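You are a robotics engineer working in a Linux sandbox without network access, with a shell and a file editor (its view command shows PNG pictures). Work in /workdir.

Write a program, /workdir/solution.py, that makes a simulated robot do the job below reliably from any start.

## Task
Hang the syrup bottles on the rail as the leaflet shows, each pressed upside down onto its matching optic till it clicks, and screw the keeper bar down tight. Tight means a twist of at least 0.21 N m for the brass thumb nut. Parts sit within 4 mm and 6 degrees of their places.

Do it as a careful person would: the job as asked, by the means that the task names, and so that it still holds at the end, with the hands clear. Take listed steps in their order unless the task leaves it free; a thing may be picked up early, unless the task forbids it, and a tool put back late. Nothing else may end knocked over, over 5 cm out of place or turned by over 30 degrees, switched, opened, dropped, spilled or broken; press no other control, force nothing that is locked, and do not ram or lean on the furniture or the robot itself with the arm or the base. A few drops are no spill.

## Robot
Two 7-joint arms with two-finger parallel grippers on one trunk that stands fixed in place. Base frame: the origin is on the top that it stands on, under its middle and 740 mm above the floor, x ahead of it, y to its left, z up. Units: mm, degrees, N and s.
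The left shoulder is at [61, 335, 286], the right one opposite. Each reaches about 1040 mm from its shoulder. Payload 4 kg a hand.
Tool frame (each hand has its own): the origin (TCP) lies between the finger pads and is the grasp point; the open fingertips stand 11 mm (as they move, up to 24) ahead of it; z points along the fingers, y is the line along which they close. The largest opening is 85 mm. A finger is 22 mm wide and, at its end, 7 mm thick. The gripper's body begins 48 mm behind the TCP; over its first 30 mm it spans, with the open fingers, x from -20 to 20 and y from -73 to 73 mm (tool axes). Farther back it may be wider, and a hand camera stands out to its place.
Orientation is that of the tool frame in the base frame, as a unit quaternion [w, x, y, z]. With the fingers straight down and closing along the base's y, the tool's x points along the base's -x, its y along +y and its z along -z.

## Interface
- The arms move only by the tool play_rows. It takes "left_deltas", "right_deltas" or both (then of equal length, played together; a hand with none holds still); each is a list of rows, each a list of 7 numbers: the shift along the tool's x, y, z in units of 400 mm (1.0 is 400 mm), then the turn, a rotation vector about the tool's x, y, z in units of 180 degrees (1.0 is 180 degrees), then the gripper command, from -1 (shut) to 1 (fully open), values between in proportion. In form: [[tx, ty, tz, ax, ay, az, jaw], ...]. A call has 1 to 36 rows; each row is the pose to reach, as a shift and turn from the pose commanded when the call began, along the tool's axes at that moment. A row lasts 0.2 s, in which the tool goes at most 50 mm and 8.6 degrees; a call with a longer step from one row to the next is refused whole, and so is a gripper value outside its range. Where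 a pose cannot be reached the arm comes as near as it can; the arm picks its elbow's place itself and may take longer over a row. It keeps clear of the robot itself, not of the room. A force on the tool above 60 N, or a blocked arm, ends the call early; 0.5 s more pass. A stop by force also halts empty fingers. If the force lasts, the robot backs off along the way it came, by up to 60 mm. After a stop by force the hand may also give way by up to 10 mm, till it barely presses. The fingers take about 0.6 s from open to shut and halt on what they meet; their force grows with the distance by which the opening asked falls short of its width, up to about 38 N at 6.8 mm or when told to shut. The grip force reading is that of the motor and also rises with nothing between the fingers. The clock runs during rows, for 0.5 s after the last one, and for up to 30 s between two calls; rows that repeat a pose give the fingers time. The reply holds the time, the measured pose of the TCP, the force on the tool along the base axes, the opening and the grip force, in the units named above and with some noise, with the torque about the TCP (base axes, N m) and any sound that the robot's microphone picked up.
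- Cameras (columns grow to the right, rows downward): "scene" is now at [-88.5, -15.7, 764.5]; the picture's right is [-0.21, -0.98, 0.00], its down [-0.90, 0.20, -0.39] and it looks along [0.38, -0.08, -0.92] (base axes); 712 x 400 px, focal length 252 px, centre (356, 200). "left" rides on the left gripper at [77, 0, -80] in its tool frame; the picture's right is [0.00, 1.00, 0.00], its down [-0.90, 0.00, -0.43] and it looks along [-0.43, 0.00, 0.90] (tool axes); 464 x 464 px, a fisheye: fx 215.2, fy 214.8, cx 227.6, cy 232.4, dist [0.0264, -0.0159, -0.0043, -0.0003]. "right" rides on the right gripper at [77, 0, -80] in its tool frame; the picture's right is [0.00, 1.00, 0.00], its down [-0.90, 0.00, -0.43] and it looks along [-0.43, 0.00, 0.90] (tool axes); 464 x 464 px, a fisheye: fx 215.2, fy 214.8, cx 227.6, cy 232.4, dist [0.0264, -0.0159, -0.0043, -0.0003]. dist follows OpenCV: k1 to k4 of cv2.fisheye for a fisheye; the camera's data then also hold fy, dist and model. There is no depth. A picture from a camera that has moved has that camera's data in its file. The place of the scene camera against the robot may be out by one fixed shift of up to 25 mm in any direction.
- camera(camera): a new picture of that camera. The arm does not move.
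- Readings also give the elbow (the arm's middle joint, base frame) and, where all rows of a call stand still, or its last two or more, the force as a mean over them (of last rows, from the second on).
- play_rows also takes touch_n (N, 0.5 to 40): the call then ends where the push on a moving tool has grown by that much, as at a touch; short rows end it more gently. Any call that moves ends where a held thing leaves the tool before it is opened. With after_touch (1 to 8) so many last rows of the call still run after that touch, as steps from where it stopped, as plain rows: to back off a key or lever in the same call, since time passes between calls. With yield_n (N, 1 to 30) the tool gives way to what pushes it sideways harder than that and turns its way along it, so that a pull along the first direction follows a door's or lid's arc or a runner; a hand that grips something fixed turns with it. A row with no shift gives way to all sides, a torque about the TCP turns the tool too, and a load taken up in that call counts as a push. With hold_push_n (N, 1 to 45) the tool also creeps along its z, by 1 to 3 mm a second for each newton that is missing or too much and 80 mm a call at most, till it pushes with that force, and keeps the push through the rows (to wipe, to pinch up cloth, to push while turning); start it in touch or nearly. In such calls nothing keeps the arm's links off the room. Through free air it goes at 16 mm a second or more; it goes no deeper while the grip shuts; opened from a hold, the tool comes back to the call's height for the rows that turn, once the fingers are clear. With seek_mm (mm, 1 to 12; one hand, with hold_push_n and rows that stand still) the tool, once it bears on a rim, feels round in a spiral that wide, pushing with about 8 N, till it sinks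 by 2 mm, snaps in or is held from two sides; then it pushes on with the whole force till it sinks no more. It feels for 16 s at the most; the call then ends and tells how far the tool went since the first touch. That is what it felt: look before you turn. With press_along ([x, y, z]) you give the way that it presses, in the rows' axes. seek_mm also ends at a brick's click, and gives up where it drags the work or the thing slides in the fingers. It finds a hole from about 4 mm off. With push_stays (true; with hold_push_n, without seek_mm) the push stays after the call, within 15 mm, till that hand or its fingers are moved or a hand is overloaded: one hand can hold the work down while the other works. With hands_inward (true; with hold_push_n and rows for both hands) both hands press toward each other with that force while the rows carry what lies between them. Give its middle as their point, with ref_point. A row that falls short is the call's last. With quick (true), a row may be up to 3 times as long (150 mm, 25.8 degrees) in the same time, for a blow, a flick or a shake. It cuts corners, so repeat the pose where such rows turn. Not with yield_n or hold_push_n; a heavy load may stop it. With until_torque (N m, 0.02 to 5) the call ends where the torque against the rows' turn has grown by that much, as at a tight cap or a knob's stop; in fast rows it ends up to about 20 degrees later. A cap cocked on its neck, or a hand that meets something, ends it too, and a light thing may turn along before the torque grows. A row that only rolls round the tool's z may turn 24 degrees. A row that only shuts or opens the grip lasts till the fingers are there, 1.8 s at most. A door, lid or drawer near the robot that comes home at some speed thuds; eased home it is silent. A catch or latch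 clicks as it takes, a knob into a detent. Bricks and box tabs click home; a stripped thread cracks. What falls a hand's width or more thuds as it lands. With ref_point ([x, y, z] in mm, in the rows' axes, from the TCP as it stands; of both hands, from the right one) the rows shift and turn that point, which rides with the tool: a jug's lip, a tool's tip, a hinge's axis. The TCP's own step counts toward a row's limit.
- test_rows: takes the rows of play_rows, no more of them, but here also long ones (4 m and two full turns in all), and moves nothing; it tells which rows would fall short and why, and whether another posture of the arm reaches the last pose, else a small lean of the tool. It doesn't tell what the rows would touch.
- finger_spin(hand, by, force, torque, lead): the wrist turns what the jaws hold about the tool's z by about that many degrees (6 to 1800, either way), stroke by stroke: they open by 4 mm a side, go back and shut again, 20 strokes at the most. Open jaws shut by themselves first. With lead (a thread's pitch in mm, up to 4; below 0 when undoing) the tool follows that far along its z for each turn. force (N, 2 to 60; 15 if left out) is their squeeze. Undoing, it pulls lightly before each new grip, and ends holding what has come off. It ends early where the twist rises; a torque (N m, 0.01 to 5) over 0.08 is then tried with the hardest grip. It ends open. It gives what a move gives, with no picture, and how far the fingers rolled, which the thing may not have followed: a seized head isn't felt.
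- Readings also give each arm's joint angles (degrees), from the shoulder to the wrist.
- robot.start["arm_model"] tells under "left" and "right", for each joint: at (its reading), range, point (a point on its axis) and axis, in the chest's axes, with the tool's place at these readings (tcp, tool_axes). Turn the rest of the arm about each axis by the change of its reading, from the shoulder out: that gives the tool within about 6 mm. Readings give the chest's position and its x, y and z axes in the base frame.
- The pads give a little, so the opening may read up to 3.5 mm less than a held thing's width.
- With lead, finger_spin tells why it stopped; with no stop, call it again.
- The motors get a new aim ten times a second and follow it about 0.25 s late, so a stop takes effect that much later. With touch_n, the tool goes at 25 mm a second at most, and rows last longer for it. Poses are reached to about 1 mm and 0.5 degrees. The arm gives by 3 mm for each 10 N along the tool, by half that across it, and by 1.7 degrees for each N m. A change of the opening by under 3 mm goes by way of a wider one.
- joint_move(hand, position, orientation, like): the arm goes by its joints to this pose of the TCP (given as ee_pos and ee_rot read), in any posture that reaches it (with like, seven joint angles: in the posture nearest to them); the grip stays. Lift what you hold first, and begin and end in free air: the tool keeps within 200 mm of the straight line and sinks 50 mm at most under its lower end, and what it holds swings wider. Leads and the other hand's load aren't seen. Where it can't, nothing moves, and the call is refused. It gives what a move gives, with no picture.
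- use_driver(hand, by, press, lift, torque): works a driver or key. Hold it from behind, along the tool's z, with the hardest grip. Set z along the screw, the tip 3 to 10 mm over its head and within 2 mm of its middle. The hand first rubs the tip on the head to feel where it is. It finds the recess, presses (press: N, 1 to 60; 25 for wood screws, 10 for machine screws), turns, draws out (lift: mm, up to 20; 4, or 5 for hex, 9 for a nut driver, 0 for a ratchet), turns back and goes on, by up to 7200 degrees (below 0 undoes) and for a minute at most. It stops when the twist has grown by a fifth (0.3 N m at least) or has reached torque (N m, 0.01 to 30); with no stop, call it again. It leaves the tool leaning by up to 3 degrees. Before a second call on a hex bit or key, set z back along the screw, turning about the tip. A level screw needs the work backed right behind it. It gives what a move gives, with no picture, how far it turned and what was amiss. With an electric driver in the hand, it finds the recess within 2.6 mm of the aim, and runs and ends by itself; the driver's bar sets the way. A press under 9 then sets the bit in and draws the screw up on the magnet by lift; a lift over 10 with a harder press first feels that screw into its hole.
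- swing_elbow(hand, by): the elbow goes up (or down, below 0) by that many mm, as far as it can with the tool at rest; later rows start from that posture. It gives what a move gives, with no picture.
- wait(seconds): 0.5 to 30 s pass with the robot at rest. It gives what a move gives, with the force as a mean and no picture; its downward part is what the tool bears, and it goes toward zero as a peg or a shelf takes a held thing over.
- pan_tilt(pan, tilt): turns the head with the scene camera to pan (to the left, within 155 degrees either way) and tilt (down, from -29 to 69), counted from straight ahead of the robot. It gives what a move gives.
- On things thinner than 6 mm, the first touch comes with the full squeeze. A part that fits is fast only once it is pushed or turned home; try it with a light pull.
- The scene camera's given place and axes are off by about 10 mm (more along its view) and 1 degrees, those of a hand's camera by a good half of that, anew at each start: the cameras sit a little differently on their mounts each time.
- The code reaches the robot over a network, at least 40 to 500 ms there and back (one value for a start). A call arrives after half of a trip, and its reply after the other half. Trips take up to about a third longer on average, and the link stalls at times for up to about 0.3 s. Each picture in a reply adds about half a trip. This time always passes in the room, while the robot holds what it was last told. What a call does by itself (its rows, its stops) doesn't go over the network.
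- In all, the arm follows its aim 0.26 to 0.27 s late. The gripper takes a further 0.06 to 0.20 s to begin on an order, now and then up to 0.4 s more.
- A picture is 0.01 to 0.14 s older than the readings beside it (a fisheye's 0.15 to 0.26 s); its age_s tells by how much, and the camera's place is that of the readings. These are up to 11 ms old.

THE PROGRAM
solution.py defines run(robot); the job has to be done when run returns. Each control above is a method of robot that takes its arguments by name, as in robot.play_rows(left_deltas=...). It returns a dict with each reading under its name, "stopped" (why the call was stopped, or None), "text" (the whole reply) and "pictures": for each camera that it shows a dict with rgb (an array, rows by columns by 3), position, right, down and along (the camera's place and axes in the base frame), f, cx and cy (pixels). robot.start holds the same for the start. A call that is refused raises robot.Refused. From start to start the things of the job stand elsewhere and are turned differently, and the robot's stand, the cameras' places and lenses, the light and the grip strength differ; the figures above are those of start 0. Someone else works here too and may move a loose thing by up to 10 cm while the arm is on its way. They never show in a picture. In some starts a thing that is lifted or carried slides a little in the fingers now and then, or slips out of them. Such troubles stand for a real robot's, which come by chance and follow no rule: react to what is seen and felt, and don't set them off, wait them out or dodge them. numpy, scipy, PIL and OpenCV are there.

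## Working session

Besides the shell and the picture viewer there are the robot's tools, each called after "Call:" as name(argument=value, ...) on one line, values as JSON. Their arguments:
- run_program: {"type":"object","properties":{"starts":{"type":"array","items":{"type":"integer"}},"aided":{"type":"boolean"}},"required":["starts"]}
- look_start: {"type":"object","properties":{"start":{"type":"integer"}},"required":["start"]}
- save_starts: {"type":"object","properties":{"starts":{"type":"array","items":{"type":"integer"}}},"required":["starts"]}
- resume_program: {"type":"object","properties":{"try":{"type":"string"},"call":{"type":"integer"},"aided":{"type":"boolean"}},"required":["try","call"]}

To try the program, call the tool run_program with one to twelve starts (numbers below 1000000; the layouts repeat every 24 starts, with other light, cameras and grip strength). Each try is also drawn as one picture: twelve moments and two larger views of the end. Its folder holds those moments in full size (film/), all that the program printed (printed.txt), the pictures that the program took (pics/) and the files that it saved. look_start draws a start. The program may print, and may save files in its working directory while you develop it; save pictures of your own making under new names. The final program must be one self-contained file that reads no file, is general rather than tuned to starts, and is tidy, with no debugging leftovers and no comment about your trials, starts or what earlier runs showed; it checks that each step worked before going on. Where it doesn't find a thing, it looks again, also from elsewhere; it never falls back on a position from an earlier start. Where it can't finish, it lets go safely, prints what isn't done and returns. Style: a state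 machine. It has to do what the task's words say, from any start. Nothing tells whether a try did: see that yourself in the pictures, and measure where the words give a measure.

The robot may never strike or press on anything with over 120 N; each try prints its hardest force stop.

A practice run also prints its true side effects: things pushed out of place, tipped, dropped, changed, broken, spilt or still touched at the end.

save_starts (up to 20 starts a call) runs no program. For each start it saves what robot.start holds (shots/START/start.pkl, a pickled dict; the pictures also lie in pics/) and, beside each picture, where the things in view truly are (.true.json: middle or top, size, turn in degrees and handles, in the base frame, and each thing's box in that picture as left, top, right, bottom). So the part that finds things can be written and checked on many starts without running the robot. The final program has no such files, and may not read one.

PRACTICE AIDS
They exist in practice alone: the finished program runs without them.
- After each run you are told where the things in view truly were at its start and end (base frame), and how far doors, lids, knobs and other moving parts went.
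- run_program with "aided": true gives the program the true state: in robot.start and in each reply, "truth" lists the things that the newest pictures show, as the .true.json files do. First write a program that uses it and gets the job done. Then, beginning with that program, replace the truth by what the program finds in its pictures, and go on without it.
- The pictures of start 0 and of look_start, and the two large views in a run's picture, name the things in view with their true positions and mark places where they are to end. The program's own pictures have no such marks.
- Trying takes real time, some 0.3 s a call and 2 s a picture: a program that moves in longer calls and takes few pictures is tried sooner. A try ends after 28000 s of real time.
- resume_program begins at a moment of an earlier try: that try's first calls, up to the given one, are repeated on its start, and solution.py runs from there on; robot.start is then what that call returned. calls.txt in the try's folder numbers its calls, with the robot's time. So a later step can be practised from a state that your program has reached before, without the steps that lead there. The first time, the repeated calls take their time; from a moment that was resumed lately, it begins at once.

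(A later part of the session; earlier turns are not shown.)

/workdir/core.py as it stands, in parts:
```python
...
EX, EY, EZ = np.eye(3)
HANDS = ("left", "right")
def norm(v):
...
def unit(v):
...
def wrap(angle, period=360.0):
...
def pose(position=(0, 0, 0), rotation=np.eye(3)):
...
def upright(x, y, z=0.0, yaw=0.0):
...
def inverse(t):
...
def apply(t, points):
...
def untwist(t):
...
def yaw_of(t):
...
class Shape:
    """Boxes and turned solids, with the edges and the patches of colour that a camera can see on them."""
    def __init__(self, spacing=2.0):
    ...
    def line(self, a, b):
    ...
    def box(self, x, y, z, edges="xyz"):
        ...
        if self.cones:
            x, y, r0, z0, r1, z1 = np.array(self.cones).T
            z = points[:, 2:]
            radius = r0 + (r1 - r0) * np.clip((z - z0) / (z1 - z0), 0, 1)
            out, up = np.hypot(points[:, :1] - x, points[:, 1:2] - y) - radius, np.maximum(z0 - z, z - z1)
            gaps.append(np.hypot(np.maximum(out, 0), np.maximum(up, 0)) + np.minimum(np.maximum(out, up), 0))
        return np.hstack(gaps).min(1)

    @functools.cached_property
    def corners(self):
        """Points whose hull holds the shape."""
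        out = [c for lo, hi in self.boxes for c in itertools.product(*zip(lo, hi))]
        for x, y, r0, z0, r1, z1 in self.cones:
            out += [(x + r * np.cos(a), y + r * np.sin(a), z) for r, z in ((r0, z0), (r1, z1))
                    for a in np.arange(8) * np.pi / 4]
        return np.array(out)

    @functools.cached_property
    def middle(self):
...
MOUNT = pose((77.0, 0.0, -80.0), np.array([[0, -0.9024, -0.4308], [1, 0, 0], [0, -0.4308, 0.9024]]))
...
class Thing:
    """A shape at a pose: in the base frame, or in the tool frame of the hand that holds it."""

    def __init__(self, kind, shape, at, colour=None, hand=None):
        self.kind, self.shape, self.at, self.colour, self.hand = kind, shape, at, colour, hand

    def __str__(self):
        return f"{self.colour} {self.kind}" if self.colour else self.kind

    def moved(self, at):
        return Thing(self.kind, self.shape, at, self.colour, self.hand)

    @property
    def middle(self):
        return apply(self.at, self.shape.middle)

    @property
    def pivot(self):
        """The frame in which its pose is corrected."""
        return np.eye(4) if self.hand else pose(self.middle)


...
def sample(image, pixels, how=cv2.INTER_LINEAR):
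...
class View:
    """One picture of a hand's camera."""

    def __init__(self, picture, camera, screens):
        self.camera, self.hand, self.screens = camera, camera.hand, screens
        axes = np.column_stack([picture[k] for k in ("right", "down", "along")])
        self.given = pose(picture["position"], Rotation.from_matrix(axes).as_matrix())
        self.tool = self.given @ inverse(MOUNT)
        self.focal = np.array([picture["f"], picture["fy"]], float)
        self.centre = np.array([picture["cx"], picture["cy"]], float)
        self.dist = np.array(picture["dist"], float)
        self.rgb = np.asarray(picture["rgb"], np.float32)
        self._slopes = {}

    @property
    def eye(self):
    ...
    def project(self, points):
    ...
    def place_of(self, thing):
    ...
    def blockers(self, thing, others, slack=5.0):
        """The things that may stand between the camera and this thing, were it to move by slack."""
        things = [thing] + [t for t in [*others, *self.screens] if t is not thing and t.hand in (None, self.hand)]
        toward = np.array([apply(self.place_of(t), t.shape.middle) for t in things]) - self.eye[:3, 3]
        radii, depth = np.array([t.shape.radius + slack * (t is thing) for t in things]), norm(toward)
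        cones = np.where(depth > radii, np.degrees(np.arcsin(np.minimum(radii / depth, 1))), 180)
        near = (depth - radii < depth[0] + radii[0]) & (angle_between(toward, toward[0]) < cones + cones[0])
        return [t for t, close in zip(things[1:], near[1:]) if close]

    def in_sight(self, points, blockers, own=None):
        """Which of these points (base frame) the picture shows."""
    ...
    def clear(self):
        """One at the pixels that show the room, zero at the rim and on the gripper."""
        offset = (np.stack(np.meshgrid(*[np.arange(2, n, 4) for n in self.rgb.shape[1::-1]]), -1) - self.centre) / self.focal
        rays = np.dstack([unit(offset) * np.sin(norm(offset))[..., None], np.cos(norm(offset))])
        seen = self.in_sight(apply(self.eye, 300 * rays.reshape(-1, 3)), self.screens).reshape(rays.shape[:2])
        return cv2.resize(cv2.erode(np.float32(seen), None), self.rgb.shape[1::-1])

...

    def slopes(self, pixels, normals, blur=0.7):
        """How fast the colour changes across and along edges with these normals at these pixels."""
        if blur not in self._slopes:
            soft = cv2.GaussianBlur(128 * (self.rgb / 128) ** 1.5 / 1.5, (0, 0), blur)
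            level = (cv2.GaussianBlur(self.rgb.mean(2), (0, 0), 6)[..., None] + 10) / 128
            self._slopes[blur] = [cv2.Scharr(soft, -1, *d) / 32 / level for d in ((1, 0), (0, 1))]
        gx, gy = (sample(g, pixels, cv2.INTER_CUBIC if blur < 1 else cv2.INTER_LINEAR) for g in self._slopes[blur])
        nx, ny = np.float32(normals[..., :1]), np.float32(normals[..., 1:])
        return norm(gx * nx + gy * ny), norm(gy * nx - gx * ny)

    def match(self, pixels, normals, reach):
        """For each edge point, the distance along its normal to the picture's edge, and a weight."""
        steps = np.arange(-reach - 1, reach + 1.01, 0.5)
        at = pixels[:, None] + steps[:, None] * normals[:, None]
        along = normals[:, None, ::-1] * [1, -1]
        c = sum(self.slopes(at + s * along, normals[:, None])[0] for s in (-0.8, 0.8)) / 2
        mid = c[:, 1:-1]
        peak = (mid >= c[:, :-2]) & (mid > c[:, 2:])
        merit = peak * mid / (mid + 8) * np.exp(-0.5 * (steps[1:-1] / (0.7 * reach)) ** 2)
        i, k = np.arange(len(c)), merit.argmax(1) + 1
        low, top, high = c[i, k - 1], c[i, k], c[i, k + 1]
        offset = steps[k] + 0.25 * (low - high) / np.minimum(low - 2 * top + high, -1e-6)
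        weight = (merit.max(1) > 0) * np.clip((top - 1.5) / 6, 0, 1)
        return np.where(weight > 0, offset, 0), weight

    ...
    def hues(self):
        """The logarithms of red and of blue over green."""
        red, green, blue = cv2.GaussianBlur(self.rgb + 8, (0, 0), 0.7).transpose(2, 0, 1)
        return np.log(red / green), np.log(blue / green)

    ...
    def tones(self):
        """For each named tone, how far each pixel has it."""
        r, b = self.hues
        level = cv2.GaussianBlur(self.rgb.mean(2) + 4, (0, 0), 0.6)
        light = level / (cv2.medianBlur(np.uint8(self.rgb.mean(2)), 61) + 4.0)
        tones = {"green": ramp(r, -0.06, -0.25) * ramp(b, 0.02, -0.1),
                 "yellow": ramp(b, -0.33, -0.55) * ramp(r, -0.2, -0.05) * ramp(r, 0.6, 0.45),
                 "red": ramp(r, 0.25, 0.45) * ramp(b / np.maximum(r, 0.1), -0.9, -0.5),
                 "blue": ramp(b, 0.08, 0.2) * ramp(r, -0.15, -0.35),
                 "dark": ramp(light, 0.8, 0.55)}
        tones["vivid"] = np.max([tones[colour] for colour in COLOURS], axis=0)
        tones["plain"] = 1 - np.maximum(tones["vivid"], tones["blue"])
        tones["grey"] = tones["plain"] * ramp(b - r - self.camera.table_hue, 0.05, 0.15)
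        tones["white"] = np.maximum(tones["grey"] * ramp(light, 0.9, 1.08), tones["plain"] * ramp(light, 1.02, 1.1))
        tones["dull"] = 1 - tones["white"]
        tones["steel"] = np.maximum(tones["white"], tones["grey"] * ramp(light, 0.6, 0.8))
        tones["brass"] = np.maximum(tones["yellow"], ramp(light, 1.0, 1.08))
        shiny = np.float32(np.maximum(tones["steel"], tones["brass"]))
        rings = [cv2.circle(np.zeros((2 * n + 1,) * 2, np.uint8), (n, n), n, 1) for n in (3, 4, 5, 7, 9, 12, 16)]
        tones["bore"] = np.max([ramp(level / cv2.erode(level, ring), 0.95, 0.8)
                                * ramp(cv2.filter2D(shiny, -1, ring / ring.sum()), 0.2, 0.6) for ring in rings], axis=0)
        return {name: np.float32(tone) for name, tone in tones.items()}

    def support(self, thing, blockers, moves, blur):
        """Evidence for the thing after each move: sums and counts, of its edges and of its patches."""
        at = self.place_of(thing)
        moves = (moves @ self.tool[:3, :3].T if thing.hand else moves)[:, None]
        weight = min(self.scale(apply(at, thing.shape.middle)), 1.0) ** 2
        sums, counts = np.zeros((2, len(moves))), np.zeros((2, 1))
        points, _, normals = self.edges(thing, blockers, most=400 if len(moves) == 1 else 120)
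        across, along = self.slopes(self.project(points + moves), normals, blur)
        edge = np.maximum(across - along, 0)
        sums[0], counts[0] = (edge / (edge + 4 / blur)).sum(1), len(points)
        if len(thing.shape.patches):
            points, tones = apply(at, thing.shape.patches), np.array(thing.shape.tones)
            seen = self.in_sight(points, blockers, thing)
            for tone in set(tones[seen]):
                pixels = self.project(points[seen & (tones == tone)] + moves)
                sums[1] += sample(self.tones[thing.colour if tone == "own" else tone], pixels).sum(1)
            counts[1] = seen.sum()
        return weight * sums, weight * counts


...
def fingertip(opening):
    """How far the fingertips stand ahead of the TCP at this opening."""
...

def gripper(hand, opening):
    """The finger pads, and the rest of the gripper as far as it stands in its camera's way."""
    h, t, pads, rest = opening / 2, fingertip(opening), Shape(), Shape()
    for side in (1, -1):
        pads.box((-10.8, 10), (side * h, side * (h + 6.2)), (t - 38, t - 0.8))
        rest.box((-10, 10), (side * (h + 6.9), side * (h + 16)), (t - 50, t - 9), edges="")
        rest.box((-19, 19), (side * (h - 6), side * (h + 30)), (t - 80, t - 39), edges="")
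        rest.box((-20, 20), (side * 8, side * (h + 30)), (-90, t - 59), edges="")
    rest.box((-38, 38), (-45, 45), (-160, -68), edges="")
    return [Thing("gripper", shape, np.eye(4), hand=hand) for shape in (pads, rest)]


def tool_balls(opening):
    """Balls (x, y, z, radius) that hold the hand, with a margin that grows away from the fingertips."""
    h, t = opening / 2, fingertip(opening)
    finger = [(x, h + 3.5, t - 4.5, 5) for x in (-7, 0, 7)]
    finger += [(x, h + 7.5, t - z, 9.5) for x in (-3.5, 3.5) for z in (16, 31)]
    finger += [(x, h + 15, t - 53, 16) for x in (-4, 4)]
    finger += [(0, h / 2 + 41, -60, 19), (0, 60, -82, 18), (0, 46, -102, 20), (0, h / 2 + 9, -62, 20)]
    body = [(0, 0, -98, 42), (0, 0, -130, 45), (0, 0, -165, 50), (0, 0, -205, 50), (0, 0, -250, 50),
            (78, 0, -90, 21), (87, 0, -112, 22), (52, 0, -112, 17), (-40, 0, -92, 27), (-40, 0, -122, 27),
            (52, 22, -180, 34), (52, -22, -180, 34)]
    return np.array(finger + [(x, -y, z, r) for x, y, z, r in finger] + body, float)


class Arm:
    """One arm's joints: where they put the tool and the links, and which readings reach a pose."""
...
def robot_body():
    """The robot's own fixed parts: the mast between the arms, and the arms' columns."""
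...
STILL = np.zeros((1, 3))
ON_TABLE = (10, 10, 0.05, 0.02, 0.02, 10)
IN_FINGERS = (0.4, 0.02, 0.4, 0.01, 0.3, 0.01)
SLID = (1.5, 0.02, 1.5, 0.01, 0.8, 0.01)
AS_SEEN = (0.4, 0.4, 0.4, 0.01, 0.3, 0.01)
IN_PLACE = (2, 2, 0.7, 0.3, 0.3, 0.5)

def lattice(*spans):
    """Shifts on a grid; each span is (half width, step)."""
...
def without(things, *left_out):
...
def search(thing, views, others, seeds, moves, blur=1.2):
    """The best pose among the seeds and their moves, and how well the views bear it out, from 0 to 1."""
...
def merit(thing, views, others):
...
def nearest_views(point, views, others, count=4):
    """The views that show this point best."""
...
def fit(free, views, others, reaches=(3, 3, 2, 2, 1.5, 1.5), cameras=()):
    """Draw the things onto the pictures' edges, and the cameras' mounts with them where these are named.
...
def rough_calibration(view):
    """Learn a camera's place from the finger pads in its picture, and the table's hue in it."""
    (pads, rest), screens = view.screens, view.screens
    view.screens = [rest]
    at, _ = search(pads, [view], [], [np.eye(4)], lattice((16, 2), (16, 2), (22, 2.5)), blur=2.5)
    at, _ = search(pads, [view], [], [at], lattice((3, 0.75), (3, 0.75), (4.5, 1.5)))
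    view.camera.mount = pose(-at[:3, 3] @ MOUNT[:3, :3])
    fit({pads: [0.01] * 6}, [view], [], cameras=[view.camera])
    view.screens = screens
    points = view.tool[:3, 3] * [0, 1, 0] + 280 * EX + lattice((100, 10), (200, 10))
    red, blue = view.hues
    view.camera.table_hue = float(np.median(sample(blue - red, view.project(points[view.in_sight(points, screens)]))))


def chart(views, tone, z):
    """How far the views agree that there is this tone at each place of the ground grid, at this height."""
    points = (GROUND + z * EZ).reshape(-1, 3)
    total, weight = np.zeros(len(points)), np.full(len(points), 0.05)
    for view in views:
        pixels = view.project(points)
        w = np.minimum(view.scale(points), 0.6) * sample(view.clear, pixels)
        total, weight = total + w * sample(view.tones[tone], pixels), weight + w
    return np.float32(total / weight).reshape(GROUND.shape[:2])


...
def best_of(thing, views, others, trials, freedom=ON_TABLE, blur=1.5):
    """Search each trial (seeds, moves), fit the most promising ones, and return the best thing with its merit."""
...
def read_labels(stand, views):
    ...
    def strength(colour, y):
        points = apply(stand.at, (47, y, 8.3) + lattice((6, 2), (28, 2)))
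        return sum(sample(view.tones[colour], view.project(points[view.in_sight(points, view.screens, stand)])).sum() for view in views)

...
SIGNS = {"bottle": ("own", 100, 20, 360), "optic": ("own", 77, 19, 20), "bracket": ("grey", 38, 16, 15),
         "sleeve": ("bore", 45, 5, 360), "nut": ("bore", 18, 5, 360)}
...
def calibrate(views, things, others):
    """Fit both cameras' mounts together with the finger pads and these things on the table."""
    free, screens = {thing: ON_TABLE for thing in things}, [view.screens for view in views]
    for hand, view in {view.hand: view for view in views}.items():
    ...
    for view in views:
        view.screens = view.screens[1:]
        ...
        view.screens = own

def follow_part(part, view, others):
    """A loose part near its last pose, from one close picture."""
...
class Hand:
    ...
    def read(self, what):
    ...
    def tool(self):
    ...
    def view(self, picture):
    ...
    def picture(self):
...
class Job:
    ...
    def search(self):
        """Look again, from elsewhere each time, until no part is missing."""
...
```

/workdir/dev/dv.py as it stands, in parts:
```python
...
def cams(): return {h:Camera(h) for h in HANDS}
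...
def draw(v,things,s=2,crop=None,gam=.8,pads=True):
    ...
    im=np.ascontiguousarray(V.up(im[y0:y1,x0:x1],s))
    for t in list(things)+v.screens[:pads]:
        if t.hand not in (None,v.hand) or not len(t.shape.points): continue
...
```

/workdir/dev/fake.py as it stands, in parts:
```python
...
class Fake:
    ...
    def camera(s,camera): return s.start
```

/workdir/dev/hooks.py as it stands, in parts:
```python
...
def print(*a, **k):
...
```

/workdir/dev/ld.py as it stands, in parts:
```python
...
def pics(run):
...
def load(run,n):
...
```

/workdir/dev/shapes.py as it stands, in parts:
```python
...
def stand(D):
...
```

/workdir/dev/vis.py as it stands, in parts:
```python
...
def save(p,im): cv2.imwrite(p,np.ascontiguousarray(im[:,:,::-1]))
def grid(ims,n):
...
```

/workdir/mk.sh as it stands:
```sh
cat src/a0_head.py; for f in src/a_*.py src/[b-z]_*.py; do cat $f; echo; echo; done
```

View /workdir/v/a.png

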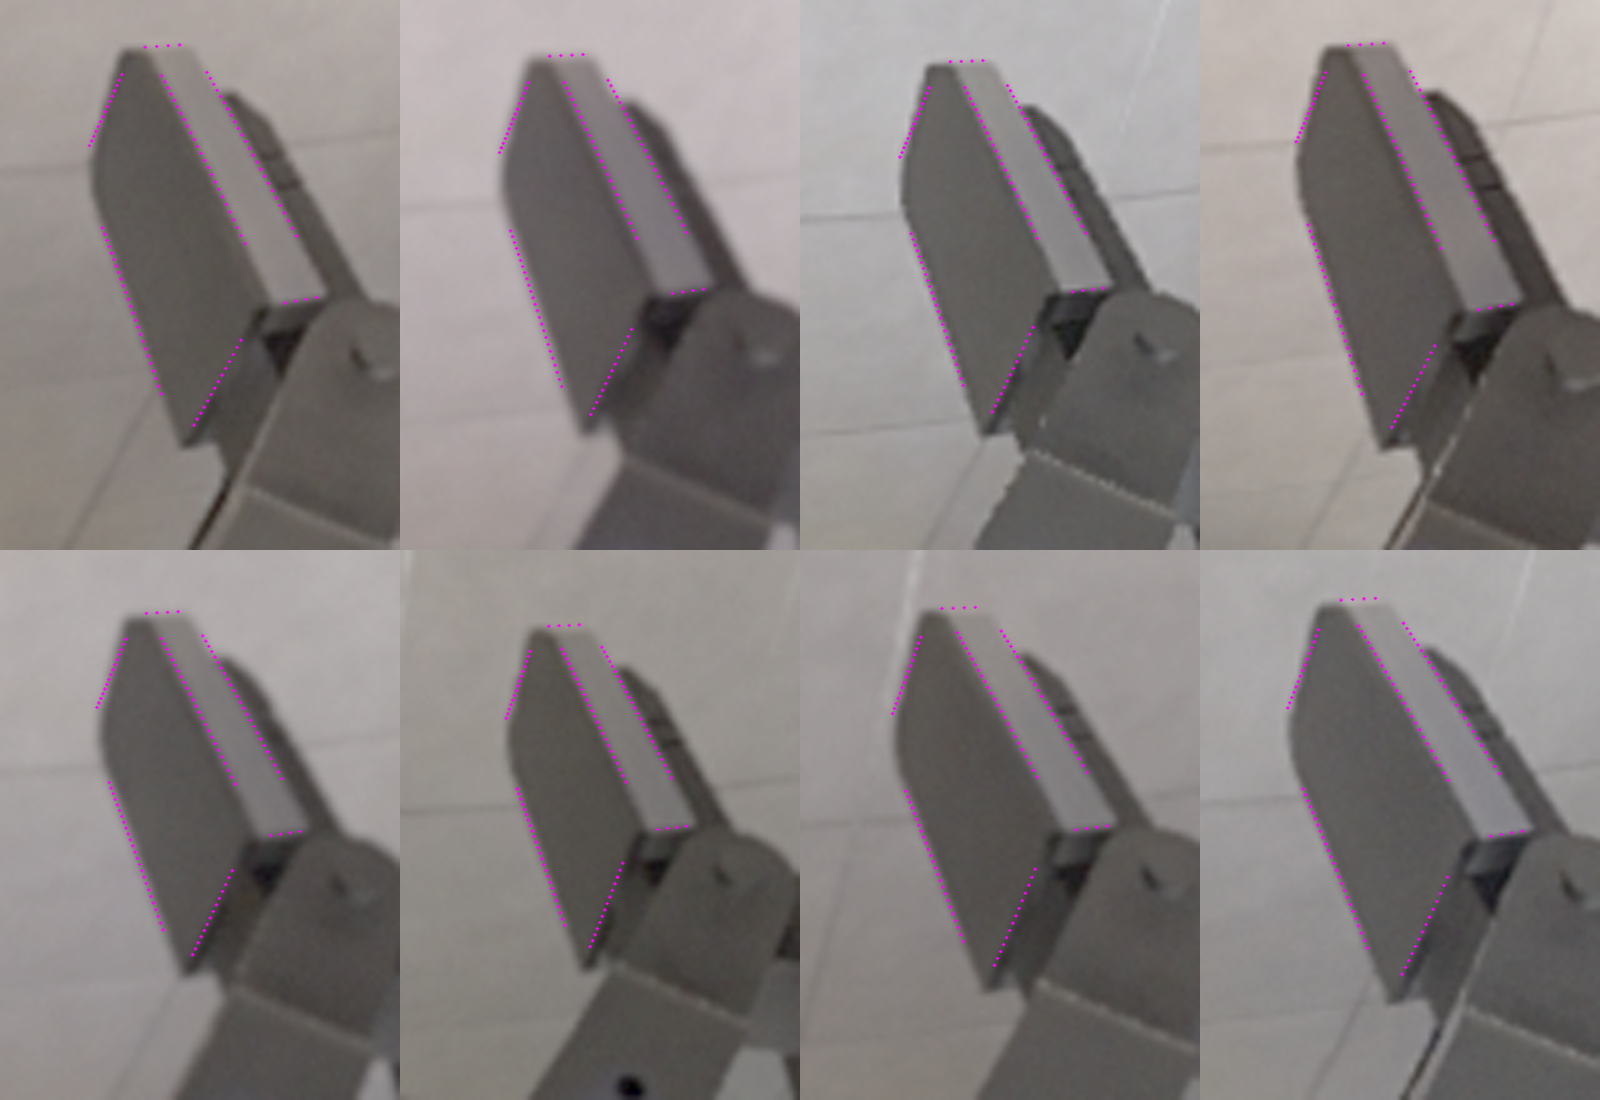

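```bash
cd /workdir; cp -r src src_021; python - <<'E'
import re
def sub(f,a,b,n=1):
    s=open(f).read(); assert s.count(a)>=1,(f,a); open(f,'w').write(s.replace(a,b) if n==0 else s.replace(a,b,n))
f='src/c_view.py'
sub(f,'''        self.kind, self.shape, self.at, self.colour, self.hand = kind, shape, at, colour, hand
''','''        self.kind, self.shape, self.at, self.colour, self.hand = kind, shape, at, colour, hand
        self.views = []
''')
sub(f,'''    """A shape at a pose: in the base frame, or in the tool frame of the hand that holds it."""''','''    """A shape at a pose (in the base frame, or in that of the hand that holds it), with views that show it there."""''')
sub(f,"np.eye(4) if self.hand else pose(self.middle)","np.eye(4) if self.hand else upright(*self.middle, yaw_of(self.at))")
sub(f,'''        self.rgb = np.asarray(picture["rgb"], np.float32)
        self._slopes = {}
''','''        self.rgb = np.array(picture["rgb"], np.uint8)
''')
sub(f,'''        """The things that may stand between the camera and this thing, were it to move by slack."""
''','''        """The things that may stand between the camera and this thing, were it to move by slack."""
        if thing.kind == "pads":
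            return []
''')
s=open(f).read()
a,b=s.index('    def slopes('),s.index('    def match(')
s=s[:a]+'''    @functools.lru_cache(maxsize=24)
    def gradients(self, blur):
        """The colours' slopes along the picture's columns and rows, in 64ths."""
        rgb = np.float32(self.rgb)
        soft = cv2.GaussianBlur(128 * (rgb / 128) ** 1.5 / 1.5, (0, 0), blur)
        level = (cv2.GaussianBlur(rgb.mean(2), (0, 0), 6)[..., None] + 10) / 128
        return [np.int16(np.clip(2 * cv2.Scharr(soft, -1, *d) / level, -3e4, 3e4)) for d in ((1, 0), (0, 1))]

    def slopes(self, pixels, normals, blur=0.7):
        """How fast the colour changes across and along edges with these normals at these pixels."""
        gx, gy = (sample(g, pixels, cv2.INTER_CUBIC if blur < 1 else cv2.INTER_LINEAR) for g in self.gradients(blur))
        nx, ny = np.float32(normals[..., :1] / 64), np.float32(normals[..., 1:] / 64)
        return norm(gx * nx + gy * ny), norm(gy * nx - gx * ny)

'''+s[b:]
s=s.replace('''    @functools.cached_property
    def hues(self):''','''    @property
    def hues(self):''').replace("cv2.GaussianBlur(self.rgb + 8, (0, 0), 0.7)","cv2.GaussianBlur(np.float32(self.rgb) + 8, (0, 0), 0.7)")
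s=s.replace('''        """For each named tone, how far each pixel has it."""
        r, b = self.hues
        level = cv2.GaussianBlur(self.rgb.mean(2) + 4, (0, 0), 0.6)
        light = level / (cv2.medianBlur(np.uint8(self.rgb.mean(2)), 61) + 4.0)''','''        """For each named tone, how far each pixel has it, from 0 to 255."""
        (r, b), grey = self.hues, self.rgb.mean(2, dtype=np.float32)
        level = cv2.GaussianBlur(grey + 4, (0, 0), 0.6)
        light = level / (np.float32(cv2.medianBlur(np.uint8(grey), 61)) + 4)''')
s=s.replace('''        return {name: np.float32(tone) for name, tone in tones.items()}
''','''        return {name: np.uint8(255 * tone) for name, tone in tones.items()}

    def tone(self, name, pixels):
        return sample(self.tones[name], pixels) / 255
''')
s=s.replace('sample(self.tones[thing.colour if tone == "own" else tone], pixels).sum(1)','self.tone(thing.colour if tone == "own" else tone, pixels).sum(1)')
open(f,'w').write(s)

f='src/e_arm.py'
s=open(f).read()
a,b=s.index('def gripper('),s.index('def tool_balls')
s=s[:a]+'''def gripper(hand, opening):
    """The gripper, as far as it stands in its camera's way."""
    h, t, s = opening / 2, fingertip(opening), Shape()
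    for side in (1, -1):
        s.box((-11, 11), (side * h, side * (h + 6.9)), (t - 38, t - 2.5), edges="")
        s.box((-10, 10), (side * (h + 6.9), side * (h + 16)), (t - 50, t - 9), edges="")
        s.box((-19, 19), (side * (h - 6), side * (h + 30)), (t - 80, t - 39), edges="")
        s.box((-20, 20), (side * 8, side * (h + 30)), (-90, t - 59), edges="")
    s.box((-38, 38), (-45, 45), (-160, -68), edges="")
    return Thing("gripper", s, np.eye(4), hand=hand)


def pads(hand):
    """The edges of the open finger pads that the hand's camera sees."""
    s, tip, root = Shape(1.5), 7.5, -26.9
    for inner, rubber, outer in np.outer((1, -1), (42.9, 44.4, 49.5)):
        for x, y in ((-11, inner), (11, rubber), (11, outer)):
            s.line((x, y, tip - 4), (x, y, root + 4))
        for z in (tip, root):
            s.line((11, rubber, z), (11, outer, z))
        s.line((-8, inner, root + 0.2), (8, inner, root))
    s.corners = s.points
    return Thing("pads", s, np.eye(4), hand=hand)


'''+s[b:]
open(f,'w').write(s)
sub('src/c_view.py','def __init__(self, picture, camera, screens):\n        self.camera, self.hand, self.screens = camera, camera.hand, screens','def __init__(self, picture, camera, screen):\n        self.camera, self.hand, self.screen = camera, camera.hand, screen')
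sub('src/c_view.py','[*others, *self.screens]','[*others, self.screen]')
sub('src/c_view.py','.reshape(-1, 3)), self.screens)','.reshape(-1, 3)), [self.screen])')

f='src/i_find.py'
s=open(f).read()
a,b=s.index('    (pads, rest), screens'),s.index('    points = view.tool[:3, 3] * [0, 1, 0]')
s=s[:a]+'''    edges = pads(view.hand)
    at, _ = search(edges, [view], [], [np.eye(4)], lattice((16, 2), (16, 2), (24, 2.5)), blur=2.0)
    at, _ = search(edges, [view], [], [at], lattice((3, 0.75), (3, 0.75), (4.5, 1.5)))
    view.camera.mount = pose(-at[:3, 3] @ MOUNT[:3, :3])
    fit({edges: [0.01] * 6}, [view], [], cameras=[view.camera])
'''+s[b:]
s=s.replace('view.in_sight(points, screens)','view.in_sight(points, [view.screen])').replace('w * sample(view.tones[tone], pixels)','w * view.tone(tone, pixels)')
s=s.replace('''        return sum(sample(view.tones[colour], view.project(points[view.in_sight(points, view.screens, stand)])).sum() for view in views)''','''        return sum(view.tone(colour, view.project(points)) @ view.in_sight(points, [view.screen], stand) for view in views)''')
a,b=s.index('    free, screens = {thing'),s.index('def follow_part')
s=s[:a]+'''    cameras = list({view.camera: None for view in views})
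    free = {thing: ON_TABLE for thing in things} | {pads(camera.hand): AT_HAND for camera in cameras}
    fit(free, views, others, (4, 4, 3, 3, 2, 2, 1.5, 1.5), cameras)


'''+s[b:]
open(f,'w').write(s)
sub('src/h_fit.py','IN_PLACE =','AT_HAND = (0.15, 0.15, 0.15, 0.05, 0.05, 0.05)\nIN_PLACE =')
sub('dev/dv.py','list(things)+v.screens[:pads]','list(things)')
E
sh mk.sh > core.py; python -c "
from core import *
print(fingertip(85.25), fingertip(85.25)-2.9, fingertip(85.25)-37.3)"
cat > dev/s6.py <<'E'
# survey calibration against the reference mounts
from dev.ld import *
import sys,core,resource
def survey(run,full=True):
    K=cams(); N=sorted(pics(run))[:6]
    VS=[View(V.load(f'runs/{run}/pics/000_{h}.png') if os.path.exists(f'runs/{run}/pics/000_{h}.png') else None,K[h],gripper(h,85.3)) for h in HANDS] if os.path.exists(f'runs/{run}/pics/000_left.png') else []
    for n in N:
        v,T,p,d=load(run,n); v.camera=K[v.hand]; VS.append(v)
    for h in HANDS: rough_calibration(next(v for v in VS if v.hand==h))
    rough={h:K[h].mount.copy() for h in K}
    v,T,p,d=load(run,sorted(pics(run))[6]); stand=next(t for t in T if t.kind=='stand')
    calibrate(VS,[stand],robot_body())
    calibrate(VS,[stand]+[t for t in T if t.kind in('bottle','optic','bracket','nut','sleeve')],T)
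    return K,VS,T,stand
if __name__=='__main__':
    D=[]
    for f in sorted(glob.glob('dev/scenes/ref_*.pkl')):
        run=f[15:-4]; C,sa=pickle.load(open(f,'rb')); K,VS,T,stand=survey(run)
        for h in HANDS:
            dm=untwist(inverse(K[h].mount)@C[h][0]); x=np.r_[MOUNT[:3,:3]@dm[:3],MOUNT[:3,:3]@dm[3:]]; D.append(x); print(run,h,x,len(VS))
        print('   stand',(stand.at-sa)[:2,3],'%.2f'%(yaw_of(stand.at)-yaw_of(sa)),stand.at[:2,3],flush=True)
    print(np.mean(D,0),np.std(D,0),resource.getrusage(0).ru_maxrss/1e3)
E
export OMP_NUM_THREADS=1 OPENBLAS_NUM_THREADS=1; time python -m dev.s6
```

```text
10.449474968059164 7.5494749680591635 -26.850525031940833
020_start53 left [ 0.4  -0.51  1.24 -0.02 -0.11 -0.01] 8
020_start53 right [-0.48  0.29  0.03 -0.02  0.14  0.03] 8
   stand [-0.15 -0.77] 0.05 [ 179.27 -240.46]
020_start54 left [ 1.21 -8.13 -1.83 -0.37 -0.19 -0.01] 8
020_start54 right [-0.57  0.77 -0.05  0.05  0.06 -0.06] 8
   stand [-0.33 -0.34] -0.01 [ 179.8  -240.32]
020_start55 left [ 0.55 -1.05 -2.31 -0.22 -0.34  0.18] 8
020_start55 right [ 0.94 -0.78  0.62 -0.06 -0.11 -0.07] 8
   stand [ 0.28 -0.25] 0.05 [ 179.89 -240.35]
020_start56 left [-0.86 -0.19  0.52  0.02  0.21 -0.05] 8
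020_start56 right [-0.68  0.73  0.11  0.03  0.05  0.09] 8
   stand [-0.16 -0.32] 0.02 [ 179.58 -240.23]
020_start58 left [-1.06  0.43  0.23  0.    0.25 -0.16] 8
020_start58 right [-0.48 -0.08  0.11 -0.03  0.04  0.06] 8
   stand [-0.49 -0.2 ] 0.04 [ 179.97 -240.08]
021_start62 left [ 0.4  -0.16  0.83 -0.   -0.12 -0.03] 8
021_start62 right [ 0.09  0.21 -0.91  0.07  0.04 -0.06] 8
   stand [0.23 0.18] -0.01 [ 179.59 -240.09]
021_start70 left [-0.61 -0.33  0.15  0.05  0.04 -0.04] 8
021_start70 right [-0.83  0.06  0.05 -0.07  0.15 -0.01] 8
   stand [-0.47 -0.43] -0.04 [179.12 -40.53]
021_start71 left [-0.27  0.05  0.4   0.01  0.01 -0.05] 8
021_start71 right [-0.48 -0.2  -0.28 -0.09  0.09  0.07] 8
   stand [-0.63  0.15] -0.08 [ 179.66 -239.82]
[-0.17 -0.56 -0.07 -0.04  0.01 -0.01] [0.66 2.01 0.89 0.11 0.15 0.08] 278.784
real	0m58.509s
user	0m43.023s
sys	0m13.705s
```

```bash
cd /workdir; export OMP_NUM_THREADS=1 OPENBLAS_NUM_THREADS=1; cat > dev/s7.py <<'E'
from dev.ld import *
import sys
ims=[]; M=[]
for p in sorted(glob.glob('runs/0[12][01]_*/pics/000_[lr]*t.png')+glob.glob('shots/*/pics/*[lr]*t.png')):
    K=cams(); v=lv(p,K); rough_calibration(v); m=merit(pads(v.hand),[v],[]); M.append(m)
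    if m<float(sys.argv[1]):
        print(p,'%.2f'%m,MOUNT[:3,:3]@v.camera.mount[:3,3],untwist(v.camera.mount)[3:]); ims.append(draw(v,[pads(v.hand)],2,(60,250,400,420),.5))
print(len(M),np.percentile(M,[0,5,25,50,100]))
if ims: V.save('v/a.png',V.grid(ims[:8],2))
E
time python -m dev.s7 0.5
```

```text
110 [0.73 0.75 0.77 0.78 0.83]
real	0m45.889s
user	0m25.475s
sys	0m18.765s
```

```bash
cd /workdir; export OMP_NUM_THREADS=1 OPENBLAS_NUM_THREADS=1; cat > dev/s8.py <<'E'
from dev.s6 import *
ims=[]
for run in ('020_start54','020_start55'):
    C,sa=pickle.load(open(f'dev/scenes/ref_{run}.pkl','rb')); K,VS,T,stand=survey(run)
    print([ (n,load(run,n)[3]['gape'],load(run,n)[3]['hand']) for n in sorted(pics(run))[:12]])
    for h in HANDS:
        v=lv(f'runs/{run}/pics/000_{h}.png',cams()); rough_calibration(v)
        print(h,'rough',untwist(v.camera.mount),'new',untwist(K[h].mount),'ref',untwist(C[h][0]),'old',untwist(load(run,[n for n in sorted(pics(run)) if load(run,n)[3]['hand']==h][-1])[0].camera.mount))
    print([round(merit(pads(v.hand),[v],[]),2) for v in VS])
    ims+=[draw(v,[pads(v.hand)]+T,1,None,.5) for v in VS if v.hand=='left']
V.save('v/a.png',V.grid(ims[:8],4))
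E
python -m dev.s8
```

```text
[(7, 85.1, 'right'), (11, 85.1, 'right'), (15, 85.1, 'right'), (21, 85.4, 'left'), (25, 85.4, 'left'), (29, 85.4, 'left'), (37, 43.6, 'right'), (46, 22.6, 'right'), (49, 22.6, 'right'), (61, 43.2, 'right'), (64, 43.2, 'right'), (73, 23.6, 'right')]
left rough [ 4.84 -0.5   2.11  0.11  0.27 -0.09] new [ 5.22 -0.28  2.08  0.07  0.3   0.04] ref [-2.91 -0.58 -0.05 -0.12  0.64  0.19] old [ 5.   -0.06  2.02 -0.17  0.25  0.09]
right rough [ 1.09 -1.7  -2.38  0.58 -0.33 -0.47] new [ 2.27 -1.6  -1.85  0.74 -0.76 -0.32] ref [ 3.04 -1.08 -1.64  0.8  -0.77 -0.39] old [ 2.63 -0.61 -1.06  0.92 -0.78 -0.32]
[0.77, 0.74, 0.73, 0.74, 0.75, 0.75, 0.78, 0.76]
[(6, 85.4, 'right'), (10, 85.4, 'right'), (15, 85.4, 'right'), (25, 85.2, 'left'), (29, 85.2, 'left'), (33, 85.2, 'left'), (41, 43.3, 'right'), (50, 22.7, 'right'), (53, 22.7, 'right'), (65, 43.2, 'right'), (70, 43.2, 'right'), (78, 22.6, 'right')]
left rough [-0.58 -2.67  3.9   0.38  0.13 -0.18] new [-0.08 -2.32  3.72  0.5   0.03 -0.14] ref [-1.13 -1.79  1.4   0.16  0.15  0.12] old [-0.15 -2.5   4.35 -0.07 -0.02 -0.15]
right rough [-0.25  0.08 -4.45 -0.17 -0.12 -0.55] new [ 0.4  -0.31 -3.8  -0.59 -0.3  -0.42] ref [-0.39 -1.42 -3.63 -0.7  -0.21 -0.46] old [ 0.72  0.77 -3.43 -0.45 -0.33 -0.43]
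[0.76, 0.77, 0.77, 0.79, 0.77, 0.77, 0.78, 0.76]
```

```bash
cd /workdir; export OMP_NUM_THREADS=1 OPENBLAS_NUM_THREADS=1; cat > dev/s9.py <<'E'
# tracking errors, single view against fused
from dev.s6 import *
def err(p,truth):
    T=[t for t in truth or [] if p.kind in t['name']]
    if not T: return None
    t=min(T,key=lambda t:norm(np.array(t['centre'])-p.middle)); m=p.middle
    return np.r_[(m-t['centre'])[:2],wrap(yaw_of(p.at)+90-t['yaw']) if p.kind in('bracket','optic') else wrap(yaw_of(p.at)+90-t['yaw'],180) if p.kind=='bar' else 0]
R={}
for run in sys.argv[1:]:
    K,VS,T0,stand=survey(run); P=[t for t in T0 if t.kind in SIGNS or t.kind=='bar']
    for p in P: p.views=nearest_views(p.middle,VS,without(T0,p),3); p.first=p.middle
    for n in sorted(pics(run))[6:]:
        v,T,p,d=load(run,n); v.camera=K[v.hand]
        if p is None or p.hand or p.middle[2]>80 or abs(p.at[2,3])>20 or not d['truth']: continue
        q=min((q for q in P if q.kind==p.kind),key=lambda q:norm(q.middle-p.middle))
        if norm(q.middle-p.middle)>12: q=p; p.views=[]; P.append(p)
        if q.kind=='bottle': q.at=upright(*q.at[:3,3],yaw_of(p.at))
        O=without(T,p); one,m1=follow_part(q,v,O)
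        fr=(5,5,1,.5,8,3) if q.kind=='bar' else ON_TABLE[:5]+(5 if q.kind in('bracket','optic') else .02,)
        two=q.moved(q.at); fit({two:fr},q.views+[v],O); m2=merit(two,[v],O)
        e=[err(x,d['truth']) for x in (q,one,two)]
        if e[0] is None: continue
        R.setdefault(q.kind,[]).append(e)
        if max(np.abs(e[1]).max(),np.abs(e[2]).max())>2.2 or m2<m1-.05: print(run,n,q,len(q.views),'%.2f %.2f'%(m1,m2),*np.round(e,1),flush=True)
        q.at=two.at; q.views=q.views[-3:]+[v]
for k,e in R.items(): e=np.array(e); print(k,len(e),'rms prior/one/two',*np.sqrt((e**2).mean(0)),'max',*np.abs(e).max(0))
E
(python -m dev.s9 021_start62 020_start53 020_start55 020_start56 > v/o1.txt 2>&1 &  python -m dev.s9 021_start70 021_start71 020_start58 020_start59 > v/o2.txt 2>&1; wait); cat v/o1.txt v/o2.txt
```

```text
021_start62 37 bracket 3 0.66 0.65 [-0.9 -0.9  0.5] [-3.5 -1.4 -5.2] [-0.9 -1.   0.5]
021_start62 421 green bottle 3 0.53 0.46 [0.4 0.4 0. ] [-3.2 -0.2  0. ] [0.4 0.4 0. ]
021_start62 434 green bottle 0 0.56 0.55 [-1.2 -3.6  0. ] [-0.5 -3.5  0. ] [-0.7 -3.3  0. ]
021_start62 631 nut 0 0.79 0.28 [ -0.9 -10.7   0. ] [-1.  -1.1  0. ] [ -1.3 -12.6   0. ]
021_start62 634 nut 1 0.37 0.25 [ -1.3 -12.6   0. ] [-1.2 -7.2  0. ] [ -1.3 -12.6   0. ]
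bracket 5 rms prior/one/two [0.73 0.47 0.45] [1.74 0.7  2.39] [0.72 0.5  0.63] max [1.03 0.86 0.67] [3.53 1.42 5.25] [0.95 1.   1.07]
optic 7 rms prior/one/two [0.84 0.5  0.5 ] [0.74 0.51 0.26] [0.93 0.56 0.29] max [1.41 0.79 0.9 ] [1.14 0.79 0.54] [1.29 0.79 0.57]
bottle 13 rms prior/one/two [0.71 1.44 0.  ] [1.33 1.13 0.  ] [0.65 1.03 0.  ] max [1.2  3.56 0.  ] [3.25 3.53 0.  ] [1.1  3.31 0.  ]
sleeve 8 rms prior/one/two [0.45 0.84 0.  ] [0.91 0.54 0.  ] [0.44 0.67 0.  ] max [0.86 1.64 0.  ] [1.99 1.   0.  ] [0.94 1.4  0.  ]
bar 4 rms prior/one/two [0.99 0.23 0.16] [0.43 1.04 0.18] [0.31 0.39 0.19] max [1.41 0.31 0.26] [0.51 1.79 0.28] [0.42 0.55 0.28]
nut 8 rms prior/one/two [0.85 5.86 0.  ] [0.87 2.66 0.  ] [0.89 6.33 0.  ] max [ 1.29 12.63  0.  ] [1.79 7.18 0.  ] [ 1.5  12.63  0.  ]
021_start70 117 bracket 4 0.73 0.67 [-0.3 -1.  -1.1] [-0.4  1.3 -0.8] [-0.1 -1.  -0.4]
021_start70 202 green optic 3 0.74 0.65 [ 2.4  2.1 -1.7] [ 0.   1.2 -0.2] [ 2.1  1.5 -0.4]
021_start70 341 green bottle 3 0.57 0.51 [-0.2 -0.8  0. ] [-2.9  0.8  0. ] [-0.3 -0.1  0. ]
021_start70 380 green bottle 3 0.64 0.65 [-0.1  0.4  0. ] [-0.8  2.2  0. ] [-0.3  0.3  0. ]
021_start71 64 bracket 1 0.76 0.66 [ 0.3 -0.3  0.4] [-2.8 -1.4  0. ] [ 0.4 -0.1  1.3]
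021_start71 190 bracket 1 0.76 0.60 [-1.8 -0.7 -0.2] [ 0.9 -0.1 -0.2] [-1.7 -0.6 -0.9]
021_start71 514 green bottle 4 0.68 0.64 [0.1 0.4 0. ] [-2.8  1.6  0. ] [-0.3  0.1  0. ]
020_start59 38 sleeve 3 0.64 0.57 [-0.4 -1.3  0. ] [-1.4  0.3  0. ] [-0.6 -0.7  0. ]
bracket 13 rms prior/one/two [1.09 1.08 0.58] [1.15 0.96 0.37] [0.79 0.73 0.65] max [3.29 2.32 1.13] [2.83 1.66 0.79] [1.76 1.43 1.29]
optic 8 rms prior/one/two [1.51 0.91 0.99] [1.09 0.86 0.6 ] [1.28 0.73 0.56] max [2.69 2.1  2.  ] [1.85 1.39 1.12] [2.14 1.5  0.95]
bottle 28 rms prior/one/two [0.78 0.84 0.  ] [1.23 1.05 0.  ] [0.73 0.59 0.  ] max [1.88 1.94 0.  ] [2.88 2.21 0.  ] [1.37 1.36 0.  ]
sleeve 36 rms prior/one/two [0.74 0.48 0.  ] [0.8  0.44 0.  ] [0.73 0.42 0.  ] max [0.98 1.27 0.  ] [1.44 0.73 0.  ] [0.98 0.66 0.  ]
bar 2 rms prior/one/two [1.22 0.84 0.51] [0.82 1.35 0.58] [0.78 0.4  0.59] max [1.66 1.18 0.57] [0.86 1.51 0.72] [0.84 0.56 0.73]
nut 2 rms prior/one/two [0.3 0.3 0. ] [0.29 0.24 0.  ] [0.12 0.26 0.  ] max [0.42 0.34 0.  ] [0.41 0.28 0.  ] [0.16 0.29 0.  ]
```

```bash
cd /workdir; export OMP_NUM_THREADS=1 OPENBLAS_NUM_THREADS=1; cat > dev/s10.py <<'E'
# cache new calibrations
from dev.s6 import *
for run in sys.argv[1:]:
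    K,VS,T,stand=survey(run); pickle.dump(({h:(K[h].mount,K[h].table_hue) for h in K},stand.at),open(f'dev/scenes/cal_{run}.pkl','wb'))
E
(python -m dev.s10 021_start62 020_start53 020_start54 020_start55 020_start56 &  python -m dev.s10 021_start70 021_start71 020_start58 020_start59; wait)
cat >> dev/ld.py <<'E'
def load2(run,n):
    v,T,p,d=load(run,n); f=f'dev/scenes/cal_{run}.pkl'
    if os.path.exists(f):
        C,sa=pickle.load(open(f,'rb')); v.camera.mount=C[v.hand][0]
    return v,T,p,d
def truth_of(p,d,v):
    m=apply(v.place_of(p),p.shape.middle); T=[t for t in d['truth'] or [] if p.kind in t['name']]
    return min(T,key=lambda t:norm(np.array(t['centre'])-m)) if T else None
E
cat > dev/s11.py <<'E'
# held parts: where the picture puts them against the truth, along and across the ray
from dev.ld import *
import sys
R={}
for run in sys.argv[1:]:
    for n in sorted(pics(run))[6:]:
        v,T,p,d=load2(run,n)
        if p is None or not p.hand: continue
        t=truth_of(p,d,v)
        if t is None or t['tilt']>6 and t['tilt']<170: continue
        c=np.array(t['centre'])+[0,0,1.5*(p.kind=='nut')+(p.kind=='bottle')*(1 if t['tilt']>90 else -1)]; tr=apply(inverse(v.tool),c)
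        e0=p.middle-tr; O=without(T,p)
        a,ma=best_of(p,[v],O,[([p.at],STILL)],IN_FINGERS)
        b,mb=best_of(p,[v],O,[([p.at],lattice((12,1),(0,1),(12,1)))],SLID)
        ray=unit((p.middle-MOUNT[:3,3])*[1,0,1]); B=np.array([ray,np.cross(EY,ray)])
        R.setdefault(p.kind,[]).append(np.r_[B@e0,B@(a.middle-tr),B@(b.middle-tr),mb-ma])
        if mb-ma>.04: print(run,n,p,R[p.kind][-1],flush=True)
for k,e in R.items(): e=np.array(e); print(k,len(e),'mean',e.mean(0),'sd',e.std(0))
E
(python -m dev.s11 021_start62 020_start53 020_start54 020_start55 020_start56 > v/o1.txt 2>&1 &  python -m dev.s11 021_start70 021_start71 020_start58 020_start59 > v/o2.txt 2>&1; wait); cat v/o1.txt v/o2.txt
```

```text
021_start62 232 green optic [-0.1  -0.58 -0.03 -0.71  5.54 -0.2   0.08]
021_start62 625 nut [ 1.09 -0.34  1.28 -0.68 12.11 -0.43  0.05]
020_start53 113 bar [-0.19  1.93 -0.35  1.82  0.96  4.88  0.05]
020_start53 160 nut [ 1.    2.25  1.06  2.14 -2.31 -0.18  0.27]
020_start54 73 sleeve [ 0.17 -0.66  0.09 -0.71  5.86 -0.51  0.05]
020_start54 101 bar [-0.1   0.59 -0.22  0.53 -5.03  8.48  0.06]
bracket 9 mean [ 2.12 -0.79  2.04 -0.46 -0.15 -0.13  0.  ] sd [2.09 0.35 1.99 0.31 3.25 0.54 0.01]
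optic 8 mean [ 0.01 -0.17 -0.    0.13  0.3  -0.23  0.01] sd [0.23 0.38 0.29 0.42 3.56 0.85 0.03]
bottle 8 mean [-0.67 -2.35 -0.94 -1.83 -0.77 -1.65  0.  ] sd [0.97 0.63 0.96 1.08 1.81 1.01 0.01]
sleeve 20 mean [ 0.49 -0.82  0.35 -0.74  0.59 -0.74  0.  ] sd [0.62 0.6  0.65 0.49 2.31 0.61 0.02]
bar 10 mean [ 0.27  2.33  0.06  2.27 -1.11  5.63  0.02] sd [1.22 2.28 1.3  2.23 2.69 4.36 0.02]
nut 29 mean [-11.97 -14.11 -11.89 -14.15  -9.72 -14.34   0.01] sd [49.45 52.07 49.48 52.05 50.   52.53  0.06]
021_start71 262 green optic [ 0.55 -4.49  0.55 -4.5  -1.79 -0.99  0.26]
021_start71 278 green optic [ 0.12 -0.5   0.13 -0.1   6.17  3.39  0.15]
021_start71 328 green optic [-0.1  -1.08  0.16 -1.05 -0.2   0.1   0.08]
021_start71 331 green optic [ 0.7  -0.62  1.03 -0.62  0.22  0.41  0.08]
021_start71 361 yellow optic [-0.24 -3.32 -0.44 -3.1   0.11 -1.89  0.05]
021_start71 388 red bottle [ 1.86 -3.44  1.56 -3.35 -1.16  0.1   0.11]
bracket 19 mean [ 1.74 -0.95  1.55 -0.65  1.03 -0.64  0.01] sd [1.72 0.84 1.65 0.56 1.66 0.54 0.01]
optic 16 mean [ 0.69 -0.72  0.58 -0.37  0.9   0.27  0.04] sd [2.07 1.52 1.99 1.62 2.57 1.36 0.07]
bottle 13 mean [ 0.18 -1.82 -0.36 -1.2  -0.25 -1.2   0.01] sd [0.91 0.92 0.9  1.04 2.16 1.38 0.03]
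sleeve 8 mean [ 0.79 -0.98  0.62 -0.79  1.26 -0.64  0.  ] sd [0.25 0.61 0.22 0.43 1.51 0.35 0.01]
bar 4 mean [ 0.1   1.83 -0.15  1.83 -2.15  8.71  0.01] sd [0.11 0.61 0.15 0.66 2.46 4.   0.02]
nut 14 mean [ 1.18 -0.94  1.27 -0.69  3.68 -0.48  0.  ] sd [0.79 0.55 0.75 0.58 1.89 0.56 0.01]
```

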